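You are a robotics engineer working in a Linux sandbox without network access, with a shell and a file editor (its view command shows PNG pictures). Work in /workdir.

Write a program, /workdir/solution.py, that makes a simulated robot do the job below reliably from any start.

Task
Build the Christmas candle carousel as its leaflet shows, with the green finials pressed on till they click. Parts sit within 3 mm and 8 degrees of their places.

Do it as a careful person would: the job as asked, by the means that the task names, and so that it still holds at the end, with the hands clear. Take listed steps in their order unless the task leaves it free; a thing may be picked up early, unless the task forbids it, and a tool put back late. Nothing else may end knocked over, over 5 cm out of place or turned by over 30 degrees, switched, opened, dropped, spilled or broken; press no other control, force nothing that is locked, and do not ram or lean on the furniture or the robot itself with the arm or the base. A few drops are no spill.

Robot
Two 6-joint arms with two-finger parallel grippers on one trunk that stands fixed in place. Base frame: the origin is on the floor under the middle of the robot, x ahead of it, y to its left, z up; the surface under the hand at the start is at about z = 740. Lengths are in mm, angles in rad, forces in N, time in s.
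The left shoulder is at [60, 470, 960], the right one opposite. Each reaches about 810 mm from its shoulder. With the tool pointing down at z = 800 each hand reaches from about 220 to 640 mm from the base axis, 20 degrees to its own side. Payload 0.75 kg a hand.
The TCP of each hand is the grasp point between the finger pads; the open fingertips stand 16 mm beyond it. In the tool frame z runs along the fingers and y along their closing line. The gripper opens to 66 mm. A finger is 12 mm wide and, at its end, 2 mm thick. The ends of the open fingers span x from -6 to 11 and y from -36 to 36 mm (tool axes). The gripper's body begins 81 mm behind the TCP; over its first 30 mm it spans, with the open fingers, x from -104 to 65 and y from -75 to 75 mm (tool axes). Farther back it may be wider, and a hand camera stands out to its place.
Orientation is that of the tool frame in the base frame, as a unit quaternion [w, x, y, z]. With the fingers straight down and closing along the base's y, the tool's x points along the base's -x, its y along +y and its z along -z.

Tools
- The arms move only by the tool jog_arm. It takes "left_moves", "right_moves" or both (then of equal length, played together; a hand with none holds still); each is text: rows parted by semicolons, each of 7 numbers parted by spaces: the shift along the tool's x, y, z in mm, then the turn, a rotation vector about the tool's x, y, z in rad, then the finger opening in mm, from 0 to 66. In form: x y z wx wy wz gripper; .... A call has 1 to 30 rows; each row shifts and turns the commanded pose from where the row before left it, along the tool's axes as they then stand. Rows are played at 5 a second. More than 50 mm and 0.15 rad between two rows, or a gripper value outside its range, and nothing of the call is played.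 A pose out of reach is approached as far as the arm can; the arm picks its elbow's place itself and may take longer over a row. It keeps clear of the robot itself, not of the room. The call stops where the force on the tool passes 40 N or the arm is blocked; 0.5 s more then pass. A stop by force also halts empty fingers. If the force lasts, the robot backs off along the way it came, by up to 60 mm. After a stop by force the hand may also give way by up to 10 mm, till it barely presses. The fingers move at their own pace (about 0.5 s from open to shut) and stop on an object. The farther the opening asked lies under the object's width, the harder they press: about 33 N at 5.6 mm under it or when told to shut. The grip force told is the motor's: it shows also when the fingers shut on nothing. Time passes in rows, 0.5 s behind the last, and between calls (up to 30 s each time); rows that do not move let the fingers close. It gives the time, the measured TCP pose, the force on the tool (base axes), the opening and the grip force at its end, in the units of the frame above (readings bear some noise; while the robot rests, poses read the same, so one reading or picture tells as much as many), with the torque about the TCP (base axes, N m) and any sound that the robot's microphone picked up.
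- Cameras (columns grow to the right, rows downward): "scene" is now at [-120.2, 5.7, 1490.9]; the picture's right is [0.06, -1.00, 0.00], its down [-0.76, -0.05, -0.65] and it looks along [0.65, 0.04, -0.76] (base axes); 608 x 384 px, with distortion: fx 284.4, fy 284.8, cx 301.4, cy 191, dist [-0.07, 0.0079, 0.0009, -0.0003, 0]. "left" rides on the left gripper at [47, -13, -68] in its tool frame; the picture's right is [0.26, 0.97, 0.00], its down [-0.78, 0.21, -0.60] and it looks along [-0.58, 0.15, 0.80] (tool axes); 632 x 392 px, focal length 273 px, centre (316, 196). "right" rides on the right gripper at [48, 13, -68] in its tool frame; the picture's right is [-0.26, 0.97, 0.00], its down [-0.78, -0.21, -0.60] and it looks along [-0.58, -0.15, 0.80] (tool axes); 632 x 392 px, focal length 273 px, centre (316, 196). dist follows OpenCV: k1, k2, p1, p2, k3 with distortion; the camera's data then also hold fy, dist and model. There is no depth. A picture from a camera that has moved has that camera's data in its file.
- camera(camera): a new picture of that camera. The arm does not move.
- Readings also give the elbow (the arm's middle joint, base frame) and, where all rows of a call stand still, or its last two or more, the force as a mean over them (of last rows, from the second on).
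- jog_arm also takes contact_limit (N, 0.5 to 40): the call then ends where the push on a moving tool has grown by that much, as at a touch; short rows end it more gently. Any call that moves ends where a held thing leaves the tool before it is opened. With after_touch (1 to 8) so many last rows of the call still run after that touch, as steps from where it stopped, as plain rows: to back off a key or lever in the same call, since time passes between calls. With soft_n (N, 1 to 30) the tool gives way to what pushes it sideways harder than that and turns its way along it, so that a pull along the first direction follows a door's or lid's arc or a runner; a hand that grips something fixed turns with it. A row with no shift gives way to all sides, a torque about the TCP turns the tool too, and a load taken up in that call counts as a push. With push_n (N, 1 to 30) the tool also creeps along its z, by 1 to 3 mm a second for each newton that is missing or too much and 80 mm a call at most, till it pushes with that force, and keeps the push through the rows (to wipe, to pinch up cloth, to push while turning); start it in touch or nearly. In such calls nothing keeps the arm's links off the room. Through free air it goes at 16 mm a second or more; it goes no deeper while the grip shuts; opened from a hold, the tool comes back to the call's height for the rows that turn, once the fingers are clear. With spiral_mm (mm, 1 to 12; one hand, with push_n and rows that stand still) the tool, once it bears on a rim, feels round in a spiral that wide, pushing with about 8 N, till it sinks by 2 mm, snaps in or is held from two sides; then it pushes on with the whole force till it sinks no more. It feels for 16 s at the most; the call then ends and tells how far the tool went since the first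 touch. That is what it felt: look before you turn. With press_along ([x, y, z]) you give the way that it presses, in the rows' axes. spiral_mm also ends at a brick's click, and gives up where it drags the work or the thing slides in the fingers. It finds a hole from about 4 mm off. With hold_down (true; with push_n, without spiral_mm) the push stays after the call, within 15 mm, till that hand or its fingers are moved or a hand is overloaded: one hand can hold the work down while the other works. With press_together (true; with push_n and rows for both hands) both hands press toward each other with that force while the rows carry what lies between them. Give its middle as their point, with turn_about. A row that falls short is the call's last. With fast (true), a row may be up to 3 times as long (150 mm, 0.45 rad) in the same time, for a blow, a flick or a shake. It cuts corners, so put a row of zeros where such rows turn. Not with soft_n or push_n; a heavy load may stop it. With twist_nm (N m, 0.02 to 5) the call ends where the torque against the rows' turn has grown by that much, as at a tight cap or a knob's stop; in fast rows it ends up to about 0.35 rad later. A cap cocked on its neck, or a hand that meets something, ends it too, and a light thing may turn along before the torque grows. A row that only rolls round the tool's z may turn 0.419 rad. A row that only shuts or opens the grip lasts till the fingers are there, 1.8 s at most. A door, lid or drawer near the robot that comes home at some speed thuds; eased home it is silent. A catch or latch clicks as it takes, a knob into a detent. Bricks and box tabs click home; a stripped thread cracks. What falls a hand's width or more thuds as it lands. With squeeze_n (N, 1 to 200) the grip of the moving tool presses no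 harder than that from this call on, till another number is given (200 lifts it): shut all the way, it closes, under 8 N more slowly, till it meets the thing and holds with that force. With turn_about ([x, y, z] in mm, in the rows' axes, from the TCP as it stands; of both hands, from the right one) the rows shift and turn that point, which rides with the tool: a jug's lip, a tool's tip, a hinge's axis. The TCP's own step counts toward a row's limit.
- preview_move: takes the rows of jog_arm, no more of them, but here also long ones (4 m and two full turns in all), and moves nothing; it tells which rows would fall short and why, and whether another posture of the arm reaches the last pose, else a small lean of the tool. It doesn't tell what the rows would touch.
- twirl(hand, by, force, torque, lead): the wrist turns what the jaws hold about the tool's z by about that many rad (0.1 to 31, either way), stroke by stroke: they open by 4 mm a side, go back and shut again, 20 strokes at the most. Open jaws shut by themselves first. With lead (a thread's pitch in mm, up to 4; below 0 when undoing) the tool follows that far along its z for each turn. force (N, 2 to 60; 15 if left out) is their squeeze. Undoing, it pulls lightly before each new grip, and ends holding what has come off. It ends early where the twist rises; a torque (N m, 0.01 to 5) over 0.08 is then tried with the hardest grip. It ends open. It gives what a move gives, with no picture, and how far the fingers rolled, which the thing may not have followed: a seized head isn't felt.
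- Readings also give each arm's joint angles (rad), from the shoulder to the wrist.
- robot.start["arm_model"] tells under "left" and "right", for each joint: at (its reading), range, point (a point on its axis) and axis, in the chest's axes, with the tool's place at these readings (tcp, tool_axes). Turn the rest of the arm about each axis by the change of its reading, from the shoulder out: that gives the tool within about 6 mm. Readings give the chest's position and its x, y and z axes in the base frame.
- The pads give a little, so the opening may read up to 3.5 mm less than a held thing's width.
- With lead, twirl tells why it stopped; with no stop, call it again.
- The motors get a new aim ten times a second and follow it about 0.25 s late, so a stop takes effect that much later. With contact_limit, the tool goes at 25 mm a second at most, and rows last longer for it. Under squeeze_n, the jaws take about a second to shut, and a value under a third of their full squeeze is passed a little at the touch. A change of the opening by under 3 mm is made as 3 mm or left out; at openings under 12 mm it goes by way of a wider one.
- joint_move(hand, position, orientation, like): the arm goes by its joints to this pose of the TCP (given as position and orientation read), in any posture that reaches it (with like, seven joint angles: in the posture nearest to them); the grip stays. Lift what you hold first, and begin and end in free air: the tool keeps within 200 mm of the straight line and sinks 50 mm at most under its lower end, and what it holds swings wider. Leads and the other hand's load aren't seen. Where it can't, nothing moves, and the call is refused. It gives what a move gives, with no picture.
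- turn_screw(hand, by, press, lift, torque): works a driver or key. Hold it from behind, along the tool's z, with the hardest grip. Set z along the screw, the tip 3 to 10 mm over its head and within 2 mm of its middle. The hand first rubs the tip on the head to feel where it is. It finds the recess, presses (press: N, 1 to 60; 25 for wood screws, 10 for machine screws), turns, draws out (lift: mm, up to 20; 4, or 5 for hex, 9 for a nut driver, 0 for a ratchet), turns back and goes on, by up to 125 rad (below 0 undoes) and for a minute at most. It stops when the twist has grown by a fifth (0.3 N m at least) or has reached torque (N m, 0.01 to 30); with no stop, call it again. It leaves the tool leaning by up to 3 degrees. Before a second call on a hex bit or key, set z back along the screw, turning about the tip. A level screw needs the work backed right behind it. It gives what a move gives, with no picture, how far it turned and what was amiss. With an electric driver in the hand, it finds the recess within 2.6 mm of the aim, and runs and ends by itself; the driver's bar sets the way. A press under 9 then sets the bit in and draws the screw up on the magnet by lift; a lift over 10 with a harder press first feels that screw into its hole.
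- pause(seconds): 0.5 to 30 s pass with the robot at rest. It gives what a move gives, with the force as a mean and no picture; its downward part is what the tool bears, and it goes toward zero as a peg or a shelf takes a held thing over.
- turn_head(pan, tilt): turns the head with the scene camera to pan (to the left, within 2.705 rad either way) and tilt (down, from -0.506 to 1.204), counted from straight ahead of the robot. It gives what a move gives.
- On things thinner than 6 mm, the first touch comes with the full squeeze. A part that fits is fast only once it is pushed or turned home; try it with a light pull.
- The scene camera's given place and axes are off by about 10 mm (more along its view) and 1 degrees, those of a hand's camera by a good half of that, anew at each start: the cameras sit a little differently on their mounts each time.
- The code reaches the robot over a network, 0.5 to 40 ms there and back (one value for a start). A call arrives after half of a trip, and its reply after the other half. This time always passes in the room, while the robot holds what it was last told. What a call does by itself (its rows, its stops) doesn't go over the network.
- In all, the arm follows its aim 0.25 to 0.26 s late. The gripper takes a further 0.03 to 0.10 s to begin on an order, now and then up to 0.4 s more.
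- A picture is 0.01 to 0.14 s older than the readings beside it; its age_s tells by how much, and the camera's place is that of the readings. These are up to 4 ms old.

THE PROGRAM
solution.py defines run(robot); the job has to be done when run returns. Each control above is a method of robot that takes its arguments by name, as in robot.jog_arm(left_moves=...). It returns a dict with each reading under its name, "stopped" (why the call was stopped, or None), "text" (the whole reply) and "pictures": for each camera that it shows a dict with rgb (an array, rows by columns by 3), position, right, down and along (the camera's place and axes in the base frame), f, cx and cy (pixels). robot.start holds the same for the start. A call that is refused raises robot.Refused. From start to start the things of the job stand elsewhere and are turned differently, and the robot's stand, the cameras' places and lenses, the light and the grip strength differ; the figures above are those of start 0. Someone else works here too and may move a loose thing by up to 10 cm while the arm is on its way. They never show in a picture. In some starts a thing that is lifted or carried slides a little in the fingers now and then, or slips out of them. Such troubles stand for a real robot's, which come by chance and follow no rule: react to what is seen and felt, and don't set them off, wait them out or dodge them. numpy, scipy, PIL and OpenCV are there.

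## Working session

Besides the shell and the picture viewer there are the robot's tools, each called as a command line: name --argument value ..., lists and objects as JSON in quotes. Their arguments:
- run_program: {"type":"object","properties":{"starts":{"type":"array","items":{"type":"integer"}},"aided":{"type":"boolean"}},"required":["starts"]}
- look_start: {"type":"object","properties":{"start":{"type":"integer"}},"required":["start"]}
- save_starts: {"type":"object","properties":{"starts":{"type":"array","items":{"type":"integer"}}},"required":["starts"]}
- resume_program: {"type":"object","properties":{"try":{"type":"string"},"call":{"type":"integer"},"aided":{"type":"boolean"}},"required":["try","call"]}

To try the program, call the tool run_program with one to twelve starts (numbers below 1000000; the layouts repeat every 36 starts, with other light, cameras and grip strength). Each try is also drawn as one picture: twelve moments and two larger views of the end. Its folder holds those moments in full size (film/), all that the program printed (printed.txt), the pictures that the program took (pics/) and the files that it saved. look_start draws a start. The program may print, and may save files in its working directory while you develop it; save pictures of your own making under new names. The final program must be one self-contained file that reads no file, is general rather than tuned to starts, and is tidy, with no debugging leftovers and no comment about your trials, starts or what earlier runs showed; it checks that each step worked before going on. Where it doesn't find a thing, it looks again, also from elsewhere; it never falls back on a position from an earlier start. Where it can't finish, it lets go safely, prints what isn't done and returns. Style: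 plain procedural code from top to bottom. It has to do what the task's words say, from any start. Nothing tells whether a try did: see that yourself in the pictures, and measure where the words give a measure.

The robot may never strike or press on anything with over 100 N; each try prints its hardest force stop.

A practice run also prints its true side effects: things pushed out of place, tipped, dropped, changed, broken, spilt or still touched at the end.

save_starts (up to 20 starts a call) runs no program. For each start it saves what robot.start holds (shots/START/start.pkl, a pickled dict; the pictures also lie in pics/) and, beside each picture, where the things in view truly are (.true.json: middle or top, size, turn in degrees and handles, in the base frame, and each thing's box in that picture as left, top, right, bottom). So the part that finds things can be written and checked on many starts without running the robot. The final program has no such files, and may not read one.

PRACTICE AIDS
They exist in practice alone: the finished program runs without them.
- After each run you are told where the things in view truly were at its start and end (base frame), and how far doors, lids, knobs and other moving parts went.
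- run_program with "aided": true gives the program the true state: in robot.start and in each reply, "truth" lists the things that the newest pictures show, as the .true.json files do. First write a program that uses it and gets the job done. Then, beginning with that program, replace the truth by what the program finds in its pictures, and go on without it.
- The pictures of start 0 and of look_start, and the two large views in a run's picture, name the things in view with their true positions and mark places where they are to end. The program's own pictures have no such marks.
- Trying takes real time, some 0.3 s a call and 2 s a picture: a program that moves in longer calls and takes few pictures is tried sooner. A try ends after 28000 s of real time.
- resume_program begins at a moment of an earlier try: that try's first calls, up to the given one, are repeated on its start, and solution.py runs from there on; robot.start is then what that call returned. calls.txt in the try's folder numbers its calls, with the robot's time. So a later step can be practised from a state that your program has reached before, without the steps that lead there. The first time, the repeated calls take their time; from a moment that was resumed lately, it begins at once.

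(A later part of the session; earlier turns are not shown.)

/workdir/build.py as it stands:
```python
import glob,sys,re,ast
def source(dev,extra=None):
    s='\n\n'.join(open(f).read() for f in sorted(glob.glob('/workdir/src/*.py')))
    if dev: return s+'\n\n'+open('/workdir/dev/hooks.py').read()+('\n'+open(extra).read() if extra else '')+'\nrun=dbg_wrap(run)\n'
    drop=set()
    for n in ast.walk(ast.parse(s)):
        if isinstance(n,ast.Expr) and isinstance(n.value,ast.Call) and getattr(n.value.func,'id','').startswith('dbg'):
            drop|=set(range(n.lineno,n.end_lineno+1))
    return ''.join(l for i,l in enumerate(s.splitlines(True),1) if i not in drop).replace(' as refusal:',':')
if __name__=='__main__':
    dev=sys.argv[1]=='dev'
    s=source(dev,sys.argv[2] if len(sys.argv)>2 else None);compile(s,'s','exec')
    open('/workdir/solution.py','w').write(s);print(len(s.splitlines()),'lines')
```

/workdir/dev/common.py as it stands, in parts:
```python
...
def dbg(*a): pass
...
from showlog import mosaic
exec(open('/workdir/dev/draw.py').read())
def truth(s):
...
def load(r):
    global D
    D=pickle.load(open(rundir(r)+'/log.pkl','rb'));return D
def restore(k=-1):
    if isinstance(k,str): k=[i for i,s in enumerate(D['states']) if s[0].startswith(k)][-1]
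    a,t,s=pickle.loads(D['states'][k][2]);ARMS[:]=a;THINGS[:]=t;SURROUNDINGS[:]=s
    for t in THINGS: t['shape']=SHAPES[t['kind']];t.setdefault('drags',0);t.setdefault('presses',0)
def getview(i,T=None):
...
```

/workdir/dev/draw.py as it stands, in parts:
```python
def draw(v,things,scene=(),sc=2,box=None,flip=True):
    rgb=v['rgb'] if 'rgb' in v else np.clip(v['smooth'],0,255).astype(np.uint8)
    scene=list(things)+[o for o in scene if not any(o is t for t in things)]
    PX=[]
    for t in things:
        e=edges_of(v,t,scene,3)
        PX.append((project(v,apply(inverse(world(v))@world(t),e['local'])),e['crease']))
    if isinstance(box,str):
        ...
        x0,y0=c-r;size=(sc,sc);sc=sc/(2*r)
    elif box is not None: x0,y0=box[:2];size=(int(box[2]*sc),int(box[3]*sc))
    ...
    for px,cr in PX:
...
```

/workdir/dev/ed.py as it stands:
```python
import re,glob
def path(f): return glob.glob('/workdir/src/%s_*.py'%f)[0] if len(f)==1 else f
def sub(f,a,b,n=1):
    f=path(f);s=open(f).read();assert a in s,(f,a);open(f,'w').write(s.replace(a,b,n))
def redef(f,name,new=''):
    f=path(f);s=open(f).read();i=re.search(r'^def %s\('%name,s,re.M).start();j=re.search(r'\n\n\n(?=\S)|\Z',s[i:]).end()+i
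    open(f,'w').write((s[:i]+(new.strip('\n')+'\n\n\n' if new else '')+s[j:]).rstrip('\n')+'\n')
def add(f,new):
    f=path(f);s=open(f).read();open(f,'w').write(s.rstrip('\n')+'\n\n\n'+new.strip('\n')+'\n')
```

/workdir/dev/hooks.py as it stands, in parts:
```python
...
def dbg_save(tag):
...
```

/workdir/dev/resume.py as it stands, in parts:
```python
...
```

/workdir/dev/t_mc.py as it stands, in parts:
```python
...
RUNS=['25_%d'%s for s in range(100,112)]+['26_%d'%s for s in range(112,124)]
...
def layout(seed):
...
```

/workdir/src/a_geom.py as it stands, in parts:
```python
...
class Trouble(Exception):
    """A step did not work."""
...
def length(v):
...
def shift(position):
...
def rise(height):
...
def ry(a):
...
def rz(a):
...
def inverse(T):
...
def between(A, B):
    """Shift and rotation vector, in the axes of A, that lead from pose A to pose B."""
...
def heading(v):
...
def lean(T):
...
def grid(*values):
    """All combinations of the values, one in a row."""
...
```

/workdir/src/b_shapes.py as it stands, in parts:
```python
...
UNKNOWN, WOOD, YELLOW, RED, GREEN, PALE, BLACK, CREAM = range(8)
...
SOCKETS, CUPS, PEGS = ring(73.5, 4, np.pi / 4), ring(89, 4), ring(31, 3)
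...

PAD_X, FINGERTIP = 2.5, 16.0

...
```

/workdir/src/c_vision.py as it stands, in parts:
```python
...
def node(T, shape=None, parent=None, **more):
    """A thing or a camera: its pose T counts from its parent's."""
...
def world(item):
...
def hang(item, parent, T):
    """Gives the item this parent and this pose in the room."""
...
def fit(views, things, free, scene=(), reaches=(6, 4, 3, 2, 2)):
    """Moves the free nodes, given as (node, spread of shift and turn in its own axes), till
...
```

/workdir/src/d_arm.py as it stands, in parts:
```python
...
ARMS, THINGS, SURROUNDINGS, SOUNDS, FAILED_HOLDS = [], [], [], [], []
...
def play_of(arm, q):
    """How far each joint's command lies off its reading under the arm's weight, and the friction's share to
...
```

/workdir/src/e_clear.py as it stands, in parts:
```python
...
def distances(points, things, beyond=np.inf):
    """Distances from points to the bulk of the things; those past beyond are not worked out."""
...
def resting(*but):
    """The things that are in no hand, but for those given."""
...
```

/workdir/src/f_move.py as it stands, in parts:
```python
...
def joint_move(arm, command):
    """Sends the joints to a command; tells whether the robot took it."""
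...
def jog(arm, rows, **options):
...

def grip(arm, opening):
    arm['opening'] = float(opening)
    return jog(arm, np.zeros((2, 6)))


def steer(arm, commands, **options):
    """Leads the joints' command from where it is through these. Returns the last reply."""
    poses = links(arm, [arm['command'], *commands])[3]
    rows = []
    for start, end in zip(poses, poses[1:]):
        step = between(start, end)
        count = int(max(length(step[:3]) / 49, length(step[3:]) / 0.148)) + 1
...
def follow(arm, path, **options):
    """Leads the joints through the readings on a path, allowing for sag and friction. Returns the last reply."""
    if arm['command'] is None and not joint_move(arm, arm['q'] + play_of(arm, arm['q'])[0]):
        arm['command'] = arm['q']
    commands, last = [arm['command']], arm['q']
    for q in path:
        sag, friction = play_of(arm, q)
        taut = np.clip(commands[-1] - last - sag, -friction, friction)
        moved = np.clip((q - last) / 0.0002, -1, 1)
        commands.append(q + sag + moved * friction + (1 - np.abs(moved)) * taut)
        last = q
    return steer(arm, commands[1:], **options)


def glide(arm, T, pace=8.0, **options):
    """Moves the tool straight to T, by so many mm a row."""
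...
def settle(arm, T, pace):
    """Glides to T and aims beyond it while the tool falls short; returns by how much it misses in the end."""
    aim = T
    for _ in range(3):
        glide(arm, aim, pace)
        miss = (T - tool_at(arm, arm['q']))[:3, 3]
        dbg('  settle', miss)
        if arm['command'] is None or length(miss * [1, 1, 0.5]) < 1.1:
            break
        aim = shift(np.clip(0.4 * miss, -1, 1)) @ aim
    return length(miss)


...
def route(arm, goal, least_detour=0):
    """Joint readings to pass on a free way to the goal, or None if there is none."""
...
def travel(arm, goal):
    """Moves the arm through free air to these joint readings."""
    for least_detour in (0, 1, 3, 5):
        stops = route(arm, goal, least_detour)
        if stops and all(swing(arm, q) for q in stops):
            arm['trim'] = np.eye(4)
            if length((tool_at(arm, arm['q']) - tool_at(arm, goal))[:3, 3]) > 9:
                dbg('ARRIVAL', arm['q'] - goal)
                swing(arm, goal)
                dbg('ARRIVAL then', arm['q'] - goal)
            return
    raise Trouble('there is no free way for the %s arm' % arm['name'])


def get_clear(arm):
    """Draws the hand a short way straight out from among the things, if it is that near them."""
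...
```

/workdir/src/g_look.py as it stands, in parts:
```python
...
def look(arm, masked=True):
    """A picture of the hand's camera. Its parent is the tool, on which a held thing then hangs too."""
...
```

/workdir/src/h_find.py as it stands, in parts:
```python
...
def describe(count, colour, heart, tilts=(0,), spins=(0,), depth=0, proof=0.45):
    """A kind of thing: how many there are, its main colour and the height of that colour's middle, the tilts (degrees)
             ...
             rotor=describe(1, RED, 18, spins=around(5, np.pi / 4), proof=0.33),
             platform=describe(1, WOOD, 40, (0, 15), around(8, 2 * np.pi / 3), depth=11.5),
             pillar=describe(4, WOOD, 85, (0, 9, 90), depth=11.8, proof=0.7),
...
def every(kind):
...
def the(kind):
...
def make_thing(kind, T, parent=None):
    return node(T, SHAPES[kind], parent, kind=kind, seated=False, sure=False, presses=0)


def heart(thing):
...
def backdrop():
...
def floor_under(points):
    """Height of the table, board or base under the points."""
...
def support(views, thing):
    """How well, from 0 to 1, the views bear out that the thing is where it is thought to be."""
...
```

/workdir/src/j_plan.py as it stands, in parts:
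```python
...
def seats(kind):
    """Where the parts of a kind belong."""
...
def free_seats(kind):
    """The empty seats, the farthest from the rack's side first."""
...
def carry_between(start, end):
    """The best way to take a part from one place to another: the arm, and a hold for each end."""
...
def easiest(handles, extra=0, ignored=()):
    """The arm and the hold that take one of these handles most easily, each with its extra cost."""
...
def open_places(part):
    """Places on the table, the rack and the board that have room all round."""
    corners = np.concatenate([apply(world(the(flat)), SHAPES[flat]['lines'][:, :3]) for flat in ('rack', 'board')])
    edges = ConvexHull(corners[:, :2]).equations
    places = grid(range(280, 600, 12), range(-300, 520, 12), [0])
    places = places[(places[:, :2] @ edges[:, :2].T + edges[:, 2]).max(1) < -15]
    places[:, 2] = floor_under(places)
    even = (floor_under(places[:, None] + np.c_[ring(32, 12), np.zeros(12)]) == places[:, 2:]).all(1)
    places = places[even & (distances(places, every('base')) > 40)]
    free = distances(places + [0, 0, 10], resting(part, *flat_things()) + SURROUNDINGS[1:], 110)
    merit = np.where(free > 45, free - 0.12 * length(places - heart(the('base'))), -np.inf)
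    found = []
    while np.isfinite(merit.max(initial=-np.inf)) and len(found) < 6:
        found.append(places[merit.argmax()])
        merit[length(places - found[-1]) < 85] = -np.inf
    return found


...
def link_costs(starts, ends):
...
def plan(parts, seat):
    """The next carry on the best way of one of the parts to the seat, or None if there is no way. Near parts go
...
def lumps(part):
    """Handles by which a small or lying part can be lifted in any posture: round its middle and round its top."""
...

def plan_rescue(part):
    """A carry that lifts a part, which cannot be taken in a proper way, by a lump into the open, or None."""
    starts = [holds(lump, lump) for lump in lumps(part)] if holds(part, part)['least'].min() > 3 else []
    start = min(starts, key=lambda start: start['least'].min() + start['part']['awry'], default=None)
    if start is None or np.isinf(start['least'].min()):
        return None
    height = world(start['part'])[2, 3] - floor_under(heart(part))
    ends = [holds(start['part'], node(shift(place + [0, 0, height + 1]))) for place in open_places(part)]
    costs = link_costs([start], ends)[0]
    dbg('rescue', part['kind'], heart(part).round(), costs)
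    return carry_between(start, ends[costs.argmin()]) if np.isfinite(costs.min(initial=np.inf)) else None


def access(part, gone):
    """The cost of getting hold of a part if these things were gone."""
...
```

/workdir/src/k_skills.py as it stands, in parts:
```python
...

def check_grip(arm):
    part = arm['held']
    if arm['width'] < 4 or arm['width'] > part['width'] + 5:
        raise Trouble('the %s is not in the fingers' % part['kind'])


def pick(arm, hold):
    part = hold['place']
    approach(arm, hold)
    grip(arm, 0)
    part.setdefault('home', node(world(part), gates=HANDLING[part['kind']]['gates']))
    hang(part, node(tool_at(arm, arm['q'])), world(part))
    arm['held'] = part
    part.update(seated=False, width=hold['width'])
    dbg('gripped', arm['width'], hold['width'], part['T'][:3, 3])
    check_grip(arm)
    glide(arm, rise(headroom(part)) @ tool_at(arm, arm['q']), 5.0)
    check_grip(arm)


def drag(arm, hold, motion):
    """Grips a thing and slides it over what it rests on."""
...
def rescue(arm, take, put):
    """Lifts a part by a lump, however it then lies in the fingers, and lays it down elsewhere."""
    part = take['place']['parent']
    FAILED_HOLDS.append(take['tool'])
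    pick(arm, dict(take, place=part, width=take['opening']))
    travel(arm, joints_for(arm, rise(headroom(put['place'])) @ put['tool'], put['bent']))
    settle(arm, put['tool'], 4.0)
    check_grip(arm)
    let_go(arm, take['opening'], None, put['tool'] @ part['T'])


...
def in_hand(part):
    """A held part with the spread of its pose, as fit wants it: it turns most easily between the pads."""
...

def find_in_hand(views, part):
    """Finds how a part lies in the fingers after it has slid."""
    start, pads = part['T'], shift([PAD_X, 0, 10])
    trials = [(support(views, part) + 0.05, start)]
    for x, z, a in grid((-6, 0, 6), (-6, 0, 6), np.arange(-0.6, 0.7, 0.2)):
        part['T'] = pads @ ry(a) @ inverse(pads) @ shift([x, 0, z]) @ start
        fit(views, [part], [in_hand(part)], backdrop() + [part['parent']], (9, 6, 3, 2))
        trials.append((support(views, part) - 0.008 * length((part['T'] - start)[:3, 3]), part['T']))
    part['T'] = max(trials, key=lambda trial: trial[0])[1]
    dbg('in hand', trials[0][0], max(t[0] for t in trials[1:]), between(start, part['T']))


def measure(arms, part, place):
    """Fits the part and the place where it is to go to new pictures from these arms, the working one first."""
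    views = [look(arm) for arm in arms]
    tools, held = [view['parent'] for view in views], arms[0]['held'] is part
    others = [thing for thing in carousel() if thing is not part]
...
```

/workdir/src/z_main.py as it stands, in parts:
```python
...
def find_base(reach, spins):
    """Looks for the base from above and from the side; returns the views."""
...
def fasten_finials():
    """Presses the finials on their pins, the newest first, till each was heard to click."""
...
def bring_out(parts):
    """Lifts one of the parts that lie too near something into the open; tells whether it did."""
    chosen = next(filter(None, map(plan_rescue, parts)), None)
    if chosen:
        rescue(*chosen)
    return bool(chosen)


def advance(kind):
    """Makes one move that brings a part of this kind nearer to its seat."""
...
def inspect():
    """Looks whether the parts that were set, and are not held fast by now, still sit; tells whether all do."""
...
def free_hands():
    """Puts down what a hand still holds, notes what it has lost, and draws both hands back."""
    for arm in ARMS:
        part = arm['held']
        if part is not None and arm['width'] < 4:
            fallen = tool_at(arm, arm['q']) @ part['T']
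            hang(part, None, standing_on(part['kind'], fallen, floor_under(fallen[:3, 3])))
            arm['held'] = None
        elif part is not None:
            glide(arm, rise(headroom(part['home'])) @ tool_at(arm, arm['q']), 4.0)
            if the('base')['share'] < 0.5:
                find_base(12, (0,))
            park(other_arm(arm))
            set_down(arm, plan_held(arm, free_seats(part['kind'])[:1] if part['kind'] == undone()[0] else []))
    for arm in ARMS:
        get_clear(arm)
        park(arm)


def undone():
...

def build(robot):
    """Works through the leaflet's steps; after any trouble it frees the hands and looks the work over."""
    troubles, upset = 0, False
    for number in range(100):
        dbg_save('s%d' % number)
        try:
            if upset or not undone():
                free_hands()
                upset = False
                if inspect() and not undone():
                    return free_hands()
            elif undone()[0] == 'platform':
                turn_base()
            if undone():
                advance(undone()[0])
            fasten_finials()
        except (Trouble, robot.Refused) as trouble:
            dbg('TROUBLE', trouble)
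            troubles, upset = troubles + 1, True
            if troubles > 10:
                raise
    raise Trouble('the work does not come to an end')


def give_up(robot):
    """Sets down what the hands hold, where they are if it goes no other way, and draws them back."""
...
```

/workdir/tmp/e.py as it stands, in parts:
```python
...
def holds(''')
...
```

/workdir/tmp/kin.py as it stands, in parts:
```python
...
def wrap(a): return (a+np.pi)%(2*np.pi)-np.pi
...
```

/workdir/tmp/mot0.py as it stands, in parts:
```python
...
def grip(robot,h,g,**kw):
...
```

```bash
cd /workdir && cp -r src old/src_028 2>/dev/null; cat src/g_look.py | sed -n 1,30p; cd dev && cat > /tmp/e1.py <<'E'
import sys;sys.path.insert(0,'/workdir/dev')
from ed import *
redef('k','check_grip')
sub('f','''def grip(arm, opening):
    arm['opening'] = float(opening)
    return jog(arm, np.zeros((2, 6)))
''','''def grip(arm, opening):
    arm['opening'] = min(float(opening), 66.0)
    return jog(arm, np.zeros((2, 6)))


def check_grip(arm):
    """Raises trouble if the opening shows that the held part is gone or has slid to a much thinner place."""
    part = arm['held']
    if part is not None and not max(0.55 * part['width'], EMPTY) < arm['width'] < part['width'] + 5:
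        raise Trouble('the %s is not in the fingers as it was meant to be' % part['kind'])
''')
sub('b','PAD_X, FINGERTIP = 2.5, 16.0','PAD_X, FINGERTIP, EMPTY = 2.5, 16.0, 3.0')
sub('k',"part.update(seated=False, width=hold['width'])","part.update(seated=False, width=min(hold['width'], arm['width'] + 1))")
sub('f','''    sag, friction = play_of(arm, q)
    if joint_move(arm, q + sag + np.sign''','''    check_grip(arm)
    sag, friction = play_of(arm, q)
    if joint_move(arm, q + sag + np.sign''')
sub('f','''        stops = route(arm, goal, least_detour)
''','''        stops = route(arm, goal, least_detour)
        if stops is None and least_detour < 3:
            get_clear(arm)
''')
sub('f','''    for _ in range(3):
        glide(arm, aim, pace)''','''    for good_enough in (1.1, 1.1, 2.2, 2.2, 2.2):
        glide(arm, aim, pace)''')
sub('f',"length(miss * [1, 1, 0.5]) < 1.1:","length(miss * [1, 1, 0.5]) < good_enough and length(miss) < 3:")
redef('k','find_in_hand','''
def find_in_hand(views, part):
    """Finds how a part lies in the fingers after it has slid: a little in any way, or else far along its axis."""
    start, pads = part['T'], shift([PAD_X, 0, 10])
    trials = [(support(views, part) + 0.05, start)]
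    near, far = shift(grid((-6, 0, 6), [0], (-6, 0, 6))) @ start, start @ rise(-np.arange(14, part['shape']['reach'], 7))
    for slides in (near, far):
        for T in (pads @ ry(np.arange(-0.6, 0.7, 0.2)) @ inverse(pads) @ slides[:, None]).reshape(-1, 4, 4):
            part['T'] = T
            fit(views, [part], [in_hand(part)], backdrop() + [part['parent']], (9, 6, 3, 2))
            trials.append((support(views, part) - 0.008 * min(length((part['T'] - start)[:3, 3]), 22), part['T']))
        score, part['T'] = max(trials, key=lambda trial: trial[0])
        dbg('in hand', trials[0][0], max(t[0] for t in trials[1:]), between(start, part['T']))
        if score > 0.5:
            break
''')
sub('z',"if part is not None and arm['width'] < 4:","if part is not None and arm['width'] <= EMPTY:")
sub('z',"""            if the('base')['share'] < 0.5:
                find_base(12, (0,))
""","""            part['width'] = arm['width'] + 1
            find_in_hand([look(arm)], part)
            if the('base')['share'] < 0.5:
                find_base(12, (0,))
""")
sub('h',"platform=describe(1, WOOD, 40, (0, 15),","platform=describe(1, WOOD, 40, (0, 15, 37, 106),")
E
python3 /tmp/e1.py; grep -n "def rx\|def ry\|def rz\|def turn" -A6 ../src/a_geom.py | head -40
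cat > t_slide.py <<'E'
from common import *
import common
common.dbg=print
D=load('28_163');restore([i for i,s in enumerate(D['states']) if s[0]=='s1'][0])
arm=ARMS[1];part=arm['held'];T0=part['T'].copy()
for ids in ([53],[53,54],[87],[89]):
    vs=[getview(i,'model') for i in ids];part['parent']=vs[0]['parent'];part['T']=T0
    t=time.time();find_in_hand(vs,part);print(ids,time.time()-t,world(part)[:3,3],np.degrees(lean(world(part))))
E
export OMP_NUM_THREADS=1; python3 t_slide.py
```

```text
# ---------------------------------------------------------------- looking

def table_tint(view):
    """The camera's colour cast, from the grey table."""
    pixels = project(view, apply(inverse(world(view)), grid(range(260, 660, 10), range(-420, 420, 10), [TABLE_TOP])))
    colours = lookup(view['smooth'], pixels[in_sight(view, pixels)][None])[0]
    colours = colours[colours[:, 1] > 0.5 * np.percentile(colours[:, 1], 90)]
    colours = colours / colours.mean(1, keepdims=True)
    return np.median(colours[colours[:, 2] >= np.percentile(colours[:, 2], 92) - 0.06], 0)


def look_from_head(robot):
    picture = robot.camera(camera='scene')['pictures']['scene']
    lens = np.array([[picture['f'], 0, picture['cx']], [0, picture.get('fy', picture['f']), picture['cy']], [0, 0, 1]])
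    ideal = lens.copy()
    ideal[1, 1] = picture['f']
    T = shift(picture['position'])
    T[:3, :3] = Rotation.from_matrix(np.c_[picture['right'], picture['down'], picture['along']]).as_matrix()
    rgb = cv2.undistort(picture['rgb'], lens, np.array(picture.get('dist', np.zeros(5))), None, ideal)
    optics = picture['f'], (picture['cx'] - 0.5, picture['cy'] - 0.5), T
    rgb = rgb / table_tint(make_view(rgb, *optics))
    view = make_view(rgb, *optics)
    dbg_view(view, rgb, None)
    return view


def look(arm, masked=True):
    """A picture of the hand's camera. Its parent is the tool, on which a held thing then hangs too."""
    picture = arm['robot'].camera(camera=arm['name'])['pictures'][arm['name']]
    tool = node(tool_at(arm, arm['q']), finger_shape(arm['width']))
57:def rx(a):
58-    return hinge(0, a)
59-
60-
61:def ry(a):
62-    return hinge(1, a)
63-
64-
65:def rz(a):
66-    return hinge(2, a)
67-
68-
69-def twist(x):
70-    """The pose that a shift and a rotation vector make."""
71-    T = shift(x[:3])
in hand 0.1225541576802948 0.08759235189197126 [-0.  0. -0.  0. -0. -0.]
in hand 0.1225541576802948 0.5052363470880934 [  6.07  31.9  -60.54   0.32  -0.06   0.  ]
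[53] 4.4765801429748535 [455.87 -36.94 785.85] 5.480740142646954
in hand 0.15093376083352206 0.10074954945476736 [-0.  0. -0.  0. -0. -0.]
in hand 0.15093376083352206 0.5401666357487944 [  6.37  33.28 -57.7    0.31  -0.08   0.13]
[53, 54] 10.163007497787476 [454.06 -37.86 788.28] 5.033918049131357
in hand 0.3138644593174434 0.25698766544688223 [-0.  0. -0.  0. -0. -0.]
in hand 0.3138644593174434 0.6120347255527587 [  0.54   6.86 -44.18   0.1   -0.01   0.  ]
[87] 4.877603054046631 [456.39 -36.31 782.83] 2.2141288628054747
in hand 0.08825717431438901 0.1110923201066671 [ 3.01  1.01 -6.29 -0.1  -0.03  0.03]
in hand 0.08825717431438901 0.31473997084796274 [  6.13   3.89 -57.82   0.04  -0.06   0.  ]
[89] 3.727134943008423 [ 560.   -212.91  750.46] 6.327460803488682
```

```bash
cd /workdir && grep -c . tmp/mc_a.txt; grep FAIL tmp/mc_a.txt | cut -c1-260; cat dev/t_mc.py
```

```text
80
146 25_102 FAIL there is no way to set a finial [(array([ 101., -117.,   13.]), 158, -90)]  36s
189 26_121 FAIL there is no way to set a candle [(array([ 27., -27.,  43.]), 0, -39), (array([27., 27., 43.]), 0, 54), (array([27., 81., 43.]), 0, 15)] stage-finial 46s
# t_mc.py first last [v]: plans whole jobs on scattered layouts without vision
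import common
from common import *
G=vars(common)
RUNS=['25_%d'%s for s in range(100,112)]+['26_%d'%s for s in range(112,124)]
if not os.path.exists('/workdir/tmp/mc.pkl'):
    S=[];P=dict(singer=[],finial=[])
    for r in RUNS:
        D=load(r);restore('found');S.append([s for s in D['states'] if s[0]=='found'][0])
        for k in P: P[k]+=[shift(-the('rack')['T'][:3,3])@world(t) for t in every(k)]
    pickle.dump((S,P),open('/workdir/tmp/mc.pkl','wb'))
S,P=pickle.load(open('/workdir/tmp/mc.pkl','rb'))
EV=[]
def goto(arm,q,what):
    if route(arm,q) is None: EV.append('NOROUTE '+what);raise Trouble('no route '+what)
    arm['q']=q
def s_carry(arm,take,put):
    part=take['place'];FAILED_HOLDS.append(take['tool'])
    for a in ARMS: a['q']=PARKED.copy();a['trim']=np.eye(4)
    keep=part['parent'],part['T']
    try:
        arm['width']=take['opening'];goto(arm,joints_for(arm,take['tool']@rise(-BACK_OFF),take['bent']),'to '+part['kind'])
        part.setdefault('home',node(world(part),gates=[]))
        hang(part,node(take['tool']),world(part));arm['held']=part;arm['width']=part['width']=take['width']
        arm['q']=joints_for(arm,rise(headroom(part))@take['tool'],take['bent']);FAILED_HOLDS[-1]=put['tool']
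        goto(arm,joints_for(arm,rise(headroom(put['place']))@put['tool'],put['bent']),'with '+part['kind'])
    except Trouble:
        part['parent'],part['T']=keep;arm['held']=None;raise
    hang(part,put['place']['parent'],put['tool']@part['T']);arm['held']=None;FAILED_HOLDS.pop();part['sure']=True
    if not put['place']['gates']: EV.append('stage-'+part['kind'])
def s_drag(arm,hold,motion):
    t=hold['place']['parent'];hang(t,None,motion@world(t))
    if t['kind']!='base': EV.append('drag-'+t['kind'])
def s_rescue(arm,take,put):
    t=take['place']['parent'];T=put['tool']@inverse(take['tool'])@world(t);m=apply(T,t['shape']['middle'])
    R=rz(np.random.rand()*6.28)@ry(KINDS[t['kind']]['tilts'][1]);hang(t,None,standing_on(t['kind'],shift(m-apply(R,t['shape']['middle']))@R,floor_under(m)));EV.append('rescue-'+t['kind'])
def s_loose(kind):
    for p in every(kind): p['sure']=True
    return [p for p in every(kind) if not p['seated']]
G.update(carry=s_carry,drag=s_drag,rescue=s_rescue,loose_parts=s_loose,find_base=lambda *a:None)
def layout(seed):
    rng=np.random.default_rng(seed);common.D=dict(states=[S[seed%len(S)]]);restore(0);FAILED_HOLDS.clear();EV.clear()
    THINGS[:]=[t for t in THINGS if t['kind'] not in P];c=the('rack')['T'][:3,3]
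    for k in P:
        while len(every(k))<KINDS[k]['count']:
            T=P[k][rng.integers(len(P[k]))].copy();m=apply(T,SHAPES[k]['middle']);out=np.abs(m[:2]).max()>107
            if rng.random()<.5: M=np.diag([1,-1,1,1.]);T=M@T@M
            if out and rng.random()<.3: T=rz(rng.integers(4)*np.pi/2)@T
            m=apply(T,SHAPES[k]['middle']);j=rng.normal(0,15,3)*[1,1,0]
            if out: j[np.abs(m[:2]).argmax()]=0
            T=shift(c+j)@T;t=make_thing(k,T);b=balls_of(t['shape']);pts=apply(T,b[:,:3])
            if (np.abs(m+j)[:2].max()>107)!=out or np.abs(m+j)[:2].min()>107 and abs(lean(T)-1.6)>.3: continue
            if (distances(pts,[o for o in THINGS if o['kind']!='rack']+SURROUNDINGS[1:])-b[:,3]).min()<1 or (distances(pts,every('rack'))-b[:,3]).min()<-3: continue
            THINGS.append(t)
def job():
    bad=0
    turn_base()
    for n in range(60):
        if not undone(): return 'ok'
        try: advance(undone()[0])
        except Trouble as e:
            bad+=1
            if 'no way to' in str(e) or bad>6: return 'FAIL %s %s'%(e,[((heart(p)-the('rack')['T'][:3,3]).round(),round(np.degrees(lean(world(p)))),round(np.degrees(heading(world(p)[:3,2])))) for p in s_loose(undone()[0])])
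    return 'FAIL endless'
if __name__=='__main__':
    if len(sys.argv)>3: G['dbg']=lambda *a: a and a[0] is not None and a[0] is not False and a[0] is not np.False_ and print('   ',*a)
    for seed in range(int(sys.argv[1]),int(sys.argv[2])):
        t0=time.time();layout(seed);r=job();print(seed,RUNS[seed%24],r,' '.join(EV),'%.0fs'%(time.time()-t0),flush=True)
```

```bash
cd /workdir/dev && export OMP_NUM_THREADS=1 && cat > t_far3.py <<'E'
from t_mc import *
import t_mc
def finish():
    base=the('base')
    for k in ('platform','singer','pillar','cross','finial'):
        for p in every(k):
            s=free_seats(k)[0];hang(p,s['parent'],world(s));p['seated']=True
for seed in range(24):
    layout(seed);base=the('base');home=base['T'].copy();finish()
    part=every('candle')[0];out=[]
    turn=np.clip(wrap(0.47-heading(home[:3,0]),np.pi/2),-.46,.46)
    for dt,way in ((0,0),(0,20),(0,36),(-.035,29),(0.02,42)):
        base['T']=shift([-way,0,0])@home@rz(turn+dt)
        out.append(max(holds(part,s)['least'].min() for s in sorted(seats('candle'),key=lambda s:-world(s)[0,3])[:2]))
    print(RUNS[seed],home[:2,3].round(),round(np.degrees(heading(home[:3,0]))),np.round(out,1),flush=True)
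E
python3 t_far3.py
```

```text
25_100 [437.   7.] 0 [0.6 0.4 0.3 0.4 0.3]
25_101 [533.   5.] -1 [2.6 1.7 1.4 1.7 1.3]
25_102 [484. -37.] 0 [1.4 1.1 0.9 1.1 0.8]
25_103 [482.   9.] 0 [1.  0.8 0.6 0.8 0.6]
25_104 [489.  11.] 0 [1.1 0.8 0.7 0.8 0.6]
25_105 [533.  66.] 0 [1.5 1.1 0.9 1.1 0.8]
25_106 [539.   9.] 0 [2.6 1.6 1.4 1.6 1.2]
25_107 [485.  56.] 0 [0.8 0.6 0.5 0.6 0.4]
25_108 [480. 114.] 0 [0.5 0.3 0.3 0.3 0.3]
25_109 [482. 112.] 0 [0.5 0.4 0.3 0.4 0.3]
25_110 [531.  59.] 0 [1.5 1.2 0.9 1.2 0.8]
25_111 [488.   9.] 0 [1.1 0.9 0.7 0.9 0.6]
26_112 [536. -37.] 0 [inf 2.6 1.8 2.6 1.5]
26_113 [439.  13.] 0 [0.5 0.4 0.3 0.4 0.3]
26_114 [488. 113.] 1 [0.6 0.4 0.4 0.4 0.3]
26_115 [491. -37.] 1 [1.5 1.3 1.  1.3 0.9]
26_116 [533.  11.] 0 [2.5 1.5 1.3 1.5 1. ]
26_117 [433. 111.] 0 [0.3 0.2 0.2 0.2 0.2]
26_118 [536.   8.] 0 [2.6 1.6 1.4 1.6 1.2]
26_119 [486.   8.] 0 [1.1 0.8 0.7 0.8 0.6]
26_120 [430. 109.] 0 [0.3 0.2 0.2 0.2 0.2]
26_121 [533. -48.] -1 [inf 3.  2.6 2.9 2.2]
26_122 [429.  11.] 0 [0.4 0.3 0.3 0.3 0.3]
26_123 [540. -46.] 0 [inf inf 2.6 inf 1.7]
```

```bash
cd /workdir/dev && export OMP_NUM_THREADS=1 && cat > t_far4.py <<'E'
from t_mc import *
def finish(ks):
    for k in ks:
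        for p in every(k):
            s=free_seats(k)[0];hang(p,s['parent'],world(s));p['seated']=True
for seed in (1,2,6,12,15,21,23):
  for sign in (1,-1):
    for way in (0,20,36):
        layout(seed);base=the('base');home=base['T'].copy()
        base['T']=shift([-way,0,0])@home@rz(sign*.45)
        finish(('platform','singer'))
        pc=[holds(every('pillar')[0],s)['least'].min((1,2)).round(1) for s in sorted(seats('pillar'),key=lambda s:-world(s)[0,3])[:2]]
        finish(('pillar','cross'))
        fc=[holds(every('finial')[0],s)['least'].min((1,2)).round(1) for s in sorted(seats('finial'),key=lambda s:-world(s)[0,3])[:2]]
        finish(('finial',))
        cc=[holds(every('candle')[0],s)['least'].min((1,2)).round(1) for s in sorted(seats('candle'),key=lambda s:-world(s)[0,3])]
        print(RUNS[seed],home[:2,3].round(),sign,way,'pil',*pc,'fin',*fc,'can',*cc,flush=True)
E
python3 t_far4.py
```

```text
25_101 [533.   5.] 1 0 pil [1.2 0.3] [0.1 1.5] fin [1.4 1. ] [0.5 1.6] can [2.6 inf] [inf 0.3] [0.1 inf] [0.3 0.1]
25_101 [533.   5.] 1 20 pil [1.  0.3] [0.1 1.2] fin [1.2 0.9] [0.4 1.3] can [1.8 inf] [inf 0.2] [0.1 2.7] [0.3 0.1]
25_101 [533.   5.] 1 36 pil [0.8 0.2] [0.1 1.1] fin [0.9 0.7] [0.4 1.2] can [1.4 inf] [inf 0.2] [0.1 2.6] [0.2 0.1]
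25_101 [533.   5.] -1 0 pil [0.3 1.2] [1.2 0.1] fin [1.  1.5] [1.3 0.5] can [inf 2.6] [0.3 inf] [2.6 0.1] [0.1 0.3]
25_101 [533.   5.] -1 20 pil [0.3 1. ] [1.1 0.1] fin [0.8 1.2] [1.2 0.4] can [inf 1.6] [0.3 inf] [2.1 0.1] [0.1 0.3]
25_101 [533.   5.] -1 36 pil [0.3 0.8] [1.  0.1] fin [0.7 1. ] [1.  0.4] can [inf 1.4] [0.2 inf] [1.7 0.1] [0.1 0.3]
25_102 [484. -37.] 1 0 pil [1.  0.2] [0.1 0.6] fin [1.2 0.6] [0.4 0.7] can [1.5 inf] [inf 0.2] [0.1 1. ] [0.3 0.1]
25_102 [484. -37.] 1 20 pil [0.7 0.2] [0.1 0.6] fin [1.  0.4] [0.4 0.5] can [1.2 inf] [inf 0.2] [0.1 0.9] [0.3 0.1]
25_102 [484. -37.] 1 36 pil [0.7 0.1] [0.1 0.6] fin [1.  0.4] [0.3 0.5] can [0.9 inf] [inf 0.2] [0.1 0.9] [0.3 0.1]
25_102 [484. -37.] -1 0 pil [0.3 0.6] [1.5 0.1] fin [0.9 0.7] [1.5 0.3] can [inf 0.9] [0.2 inf] [inf 0.1] [0.1 0.2]
25_102 [484. -37.] -1 20 pil [0.2 0.5] [1.2 0.1] fin [0.7 0.5] [1.2 0.2] can [inf 0.7] [0.2 inf] [inf 0.1] [0.1 0.2]
25_102 [484. -37.] -1 36 pil [0.3 0.4] [1.1 0.1] fin [0.7 0.5] [1.2 0.2] can [inf 0.6] [0.1 inf] [3.2 0.1] [0.1 0.2]
25_106 [539.   9.] 1 0 pil [1.2 0.4] [0.1 1.5] fin [1.4 1. ] [0.5 1.9] can [2.6 inf] [inf 0.3] [0.1 inf] [0.3 0.1]
25_106 [539.   9.] 1 20 pil [1.  0.3] [0.1 1.2] fin [1.2 1. ] [0.4 1.4] can [1.7 inf] [inf 0.3] [0.1 2.7] [0.3 0.1]
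25_106 [539.   9.] 1 36 pil [0.8 0.3] [0.1 1.1] fin [0.9 0.7] [0.4 1.2] can [1.4 inf] [inf 0.2] [0.1 2.6] [0.2 0.1]
25_106 [539.   9.] -1 0 pil [0.3 1.5] [1.1 0.1] fin [1.  1.8] [1.3 0.5] can [inf inf] [0.3 inf] [2.6 0.1] [0.1 0.3]
25_106 [539.   9.] -1 20 pil [0.4 1.1] [1.  0.1] fin [0.7 1.2] [1.2 0.5] can [inf 2.5] [0.2 inf] [1.8 0.1] [0.1 0.3]
25_106 [539.   9.] -1 36 pil [0.3 1. ] [0.9 0.1] fin [0.7 1.1] [0.9 0.4] can [inf 1.5] [0.2 inf] [1.6 0.1] [0.1 0.3]
26_112 [536. -37.] 1 0 pil [3.1 0.3] [0.1 0.9] fin [2.7 0.7] [0.5 0.9] can [inf inf] [inf 0.3] [0.1 1.4] [0.4 0.1]
26_112 [536. -37.] 1 20 pil [1.5 0.3] [0.1 0.7] fin [1.9 0.7] [0.5 0.9] can [2.7 inf] [inf 0.2] [0.1 1.3] [0.4 0.1]
26_112 [536. -37.] 1 36 pil [1.2 0.3] [0.1 0.7] fin [1.4 0.6] [0.5 0.8] can [2.5 inf] [inf 0.1] [0.1 1.1] [0.4 0.1]
26_112 [536. -37.] -1 0 pil [0.7 1. ] [6.7 0.1] fin [1.4 1.1] [4.6 0.4] can [inf 2.5] [0.4 inf] [inf 0.1] [0.1 0.2]
26_112 [536. -37.] -1 20 pil [0.4 0.7] [2.1 0.1] fin [1.  0.9] [2.4 0.4] can [inf 1.4] [0.3 inf] [inf 0.1] [0.1 0.2]
26_112 [536. -37.] -1 36 pil [0.3 0.7] [1.7 0.1] fin [0.9 0.8] [2.  0.3] can [inf 1.1] [0.3 inf] [inf 0.1] [0.1 0.2]
26_115 [491. -37.] 1 0 pil [1.1 0.2] [0.1 0.6] fin [1.3 0.6] [0.5 0.7] can [1.5 inf] [inf 0.2] [0.1 1. ] [0.3 0.1]
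26_115 [491. -37.] 1 20 pil [0.8 0.2] [0.1 0.6] fin [1.  0.4] [0.4 0.5] can [1.3 inf] [inf 0.2] [0.1 0.9] [0.3 0.1]
26_115 [491. -37.] 1 36 pil [0.7 0.1] [0.1 0.6] fin [0.9 0.4] [0.4 0.5] can [ 1. inf] [inf 0.2] [0.1 0.8] [0.3 0.1]
26_115 [491. -37.] -1 0 pil [0.3 0.6] [1.5 0.1] fin [1.  0.7] [1.7 0.3] can [inf  1.] [0.2 inf] [inf 0.1] [0.1 0.2]
26_115 [491. -37.] -1 20 pil [0.3 0.5] [1.2 0.1] fin [0.7 0.5] [1.3 0.2] can [inf 0.8] [0.2 inf] [inf 0.1] [0.1 0.2]
26_115 [491. -37.] -1 36 pil [0.3 0.5] [1.1 0.1] fin [0.7 0.5] [1.2 0.2] can [inf 0.6] [0.1 inf] [2.9 0.1] [0.1 0.2]
26_121 [533. -48.] 1 0 pil [inf 0.3] [0.2 0.7] fin [3.  0.7] [0.6 0.9] can [inf inf] [inf 0.2] [0.1 1.3] [0.4 0.1]
26_121 [533. -48.] 1 20 pil [2.3 0.3] [0.1 0.7] fin [2.1 0.6] [0.5 0.8] can [inf inf] [inf 0.2] [0.1 1.1] [0.4 0.1]
26_121 [533. -48.] 1 36 pil [1.2 0.2] [0.1 0.6] fin [1.5 0.6] [0.5 0.7] can [2.6 inf] [inf 0.2] [0.1 1. ] [0.4 0.1]
26_121 [533. -48.] -1 0 pil [0.9 0.9] [inf 0.1] fin [1.5 0.9] [4.7 0.4] can [inf 1.6] [0.4 inf] [inf 0.1] [0.1 0.2]
26_121 [533. -48.] -1 20 pil [0.5 0.7] [6.5 0.1] fin [1.1 0.9] [2.7 0.3] can [inf 1.3] [0.3 inf] [inf 0.1] [0.1 0.2]
26_121 [533. -48.] -1 36 pil [0.3 0.6] [1.8 0.1] fin [1.  0.7] [2.2 0.3] can [inf  1.] [0.3 inf] [inf 0.1] [0.1 0.2]
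26_123 [540. -46.] 1 0 pil [inf 0.3] [0.2 0.8] fin [4.8 0.7] [0.6 0.9] can [inf inf] [inf 0.3] [0.1 1.3] [0.4 0.1]
26_123 [540. -46.] 1 20 pil [2.3 0.3] [0.1 0.7] fin [2.3 0.7] [0.6 0.9] can [inf inf] [inf 0.2] [0.1 1.1] [0.4 0.1]
26_123 [540. -46.] 1 36 pil [1.3 0.3] [0.1 0.6] fin [1.6 0.6] [0.5 0.7] can [2.6 inf] [inf 0.2] [0.1 1. ] [0.4 0.1]
26_123 [540. -46.] -1 0 pil [0.9 1. ] [inf 0.1] fin [1.5 1.1] [4.8 0.4] can [inf 2.5] [0.4 inf] [inf 0.1] [0.1 0.2]
26_123 [540. -46.] -1 20 pil [0.6 0.8] [6.5 0.1] fin [1.2 0.9] [2.7 0.4] can [inf 1.4] [0.3 inf] [inf 0.1] [0.1 0.1]
26_123 [540. -46.] -1 36 pil [0.4 0.7] [1.9 0.1] fin [1.  0.8] [2.3 0.3] can [inf 1.1] [0.3 inf] [inf 0.1] [0.1 0.1]
```

```bash
cd /workdir/dev && cat > /tmp/e2.py <<'E'
import sys;sys.path.insert(0,'/workdir/dev')
from ed import *
redef('z','turn_base','''
def handy_pose(base):
    """A pose near the base's own that is nearer to the robot and has the far cup turned toward one of the arms: toward
    the left one, which serves the rack, if that can reach it."""
    moves = np.array([(-way * np.cos(a), way * np.sin(a), 0) for way, a in grid((0, 20, 36), np.arange(-0.9, 1, 0.15))])
    passed = base['T'][:3, 3] + [0, 0, 9] + np.multiply.outer((0.3, 0.6, 1), moves)
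    gaps = distances(passed, resting(base)).min(0) - 104.6
    T = shift(moves[np.argmin(moves[:, 0] - 8 * np.minimum(gaps, 6) - 0.2 * gaps)]) @ base['T']
    from_left, from_right = (length((T[:3, 3] - arm['shoulder'])[:2]) for arm in ARMS)
    wanted = 0.47 if from_left < max(665, from_right + 30) else -0.47
    return T @ rz(np.clip(wrap(wanted - heading(T[:3, 0]), np.pi / 2), -0.46, 0.46))


def turn_base():
    """Turns the base a little and draws it nearer by a cup, or the hand could not get at the far cup."""
    base = the('base')
    goal = base.setdefault('goal', handy_pose(base))
    cups = [node(shift([x, y, 18.3]), None, base, kind='cup') for x, y in CUPS]
    for _ in range(4):
        off = between(goal, base['T'])
        dbg('base off', off)
        if length(off[:2]) < 7 and abs(off[5]) < 0.03:
            return
        ways = np.array([length(((goal - base['T']) @ cup['T'])[:3, 3]) for cup in cups])
        drag(*easiest(cups, -3 * ways / ways.max()), goal @ inverse(base['T']))
        find_base(45, np.sign(off[5]) * np.arange(-0.15, 0.5, 0.05))
        goal = base.setdefault('goal', handy_pose(base))
''')
sub('j','''    merit = np.where(free > 45, free - 0.12 * length(places - heart(the('base'))), -np.inf)
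    found = []
    while np.isfinite(merit.max(initial=-np.inf)) and len(found) < 6:
        found.append(places[merit.argmax()])
        merit[length(places - found[-1]) < 85] = -np.inf
    return found
''','''    merit = np.where(free > 32, free - 0.12 * length(places - heart(the('base'))), -np.inf)
    found = []
    while np.isfinite(merit.max(initial=-np.inf)) and len(found) < 7:
        found.append(places[merit.argmax()])
        merit[length(places - found[-1]) < 70] = -np.inf
        merit -= 25 * np.exp(-((places[:, 1] - found[-1][1]) / 150) ** 2)
    return found
''')
sub('j','"""Places on the table, the rack and the board that have room all round."""','"""Places with room all round, spread from left to right over the rack, the table and the board."""')
redef('j','plan_rescue','''
def plan_rescue(part):
    """A carry that lifts a part, which cannot be taken in a proper way, by a lump into the open, or None."""
    starts = [holds(lump, lump) for lump in lumps(part) if part['rescues'] < 4]
    start = min(starts, key=lambda start: start['least'].min() + start['part']['awry'], default=None)
    if start is None or np.isinf(start['least'].min()):
        return None
    height = world(start['part'])[2, 3] - floor_under(heart(part))
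    places = [place for place in open_places(part) if length(place - heart(part)) > 45]
    ends = [holds(start['part'], node(shift(place + [0, 0, height + 1]))) for place in places]
    costs = link_costs([start], ends)[0]
    dbg('rescue', part['kind'], heart(part).round(), costs)
    return carry_between(start, ends[costs.argmin()]) if np.isfinite(costs.min(initial=np.inf)) else None
''')
sub('h',"sure=False, presses=0)","sure=False, presses=0, rescues=0)")
sub('k',"""    pick(arm, dict(take, place=part, width=take['opening']))
""","""    pick(arm, dict(take, place=part, width=take['opening']))
    part['rescues'] += 1
""")
redef('z','build','''
def build(robot):
    """Works through the leaflet's steps; after any trouble it frees the hands and looks the work over."""
    stalls, upset = [], False
    for _ in range(150):
        dbg_save('s%d' % _)
        try:
            if upset or not undone():
                free_hands()
                upset = False
                if inspect() and not undone():
                    return free_hands()
            elif undone()[0] == 'platform':
                turn_base()
            if undone():
                advance(undone()[0])
            fasten_finials()
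        except (Trouble, robot.Refused) as refusal:
            dbg('TROUBLE', refusal)
            upset = True
            stalls.append(sum(part['seated'] for part in THINGS))
            if stalls.count(stalls[-1]) > 10:
                raise
    raise Trouble('the work does not come to an end')
''')
E
python3 /tmp/e2.py; export OMP_NUM_THREADS=1; cat > t_166.py <<'E'
from common import *
import common
common.dbg=lambda *a: print(*a)
D=load('28_166')
for tag in ('s4','s6'):
    restore([i for i,s in enumerate(D['states']) if s[0]==tag][0])
    part=[p for p in every('singer') if not p['seated']][0]
    print(tag,np.array(open_places(part)).tolist());plan([part],free_seats('singer')[0])
E
sed -i "s/t.setdefault('drags',0)/t.setdefault('rescues',0)/" common.py; grep -n "drags\|presses" *.py | head; python3 t_166.py
```

```text
common.py:23:    for t in THINGS: t['shape']=SHAPES[t['kind']];t.setdefault('rescues',0);t.setdefault('presses',0)
resume.py:11:    for x in THINGS: x['shape']=SHAPES[x['kind']];x.setdefault('drags',0);x.setdefault('presses',0)
resume.py:15:    SOUNDS[:]=['snap']*sum(x['seated'] and x['presses']>0 for x in every('finial'))
s4 [[520.0, -36.0, 740.0], [484.0, -144.0, 758.0], [520.0, 144.0, 740.0], [316.0, -300.0, 758.0], [376.0, 372.0, 758.0], [352.0, 228.0, 758.0], [436.0, -204.0, 758.0]]
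plan singer total [8.77] direct [inf] pick [3.44] seat [0.51 1.32]
hold singer left at [459. 417. 748.] lean 91 grasp 48 alpha 98 bent 1 open 26.8 cost 3.4359800889923173
hold singer left at [352. 228. 767.] lean 92 grasp 48 alpha 98 bent 1 open 33.8 cost 1.1680374770895021
s6 [[520.0, -36.0, 740.0], [484.0, -144.0, 758.0], [520.0, 144.0, 740.0], [316.0, -300.0, 758.0], [376.0, 372.0, 758.0], [352.0, 228.0, 758.0], [436.0, -204.0, 758.0]]
plan singer total [6.04] direct [inf] pick [1.24] seat [0.5  1.32]
hold singer left at [496. 162. 748.] lean 90 grasp 47 alpha 90 bent 1 open 33.8 cost 1.2354124022834967
hold singer left at [352. 228. 767.] lean 92 grasp 47 alpha 90 bent 1 open 33.8 cost 1.0683608903532251
```

```bash
cd /workdir/dev && sed -i "s/x.setdefault('drags',0)/x.setdefault('rescues',0)/" resume.py && sed -i "s/;EV.append('rescue-'+t\['kind'\])/;t['rescues']+=1;EV.append('rescue-'+t['kind'])/" t_mc.py && export OMP_NUM_THREADS=1 && (cd .. && python3 dev/mock.py 21_16 fast > tmp/mock.txt 2>&1 &) ; for s in 189 146 191 180; do python3 t_mc.py $s $((s+1)); done; sleep 20; cat ../tmp/mock.txt | tail -5; cd ..; ./lg 0_16 | grep 'TROUBLE\|END\|Error' | head
```

```text
189 26_121 ok stage-singer stage-finial stage-finial 91s
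146 25_102 ok rescue-finial 78s
191 26_123 ok rescue-finial 83s
180 26_112 ok  93s
[c821 v237] END calls 821 robot s 935.80 real 249.66 cpu 240.90
[c821 v237] END calls 821 robot s 935.80 real 249.66 cpu 240.90
```

```bash
cd /workdir && python3 build.py dev && cd dev && export OMP_NUM_THREADS=1 && (nohup python3 t_mc.py 200 280 > ../tmp/mc_b.txt 2>&1 &)
```

```text
2214 lines
```

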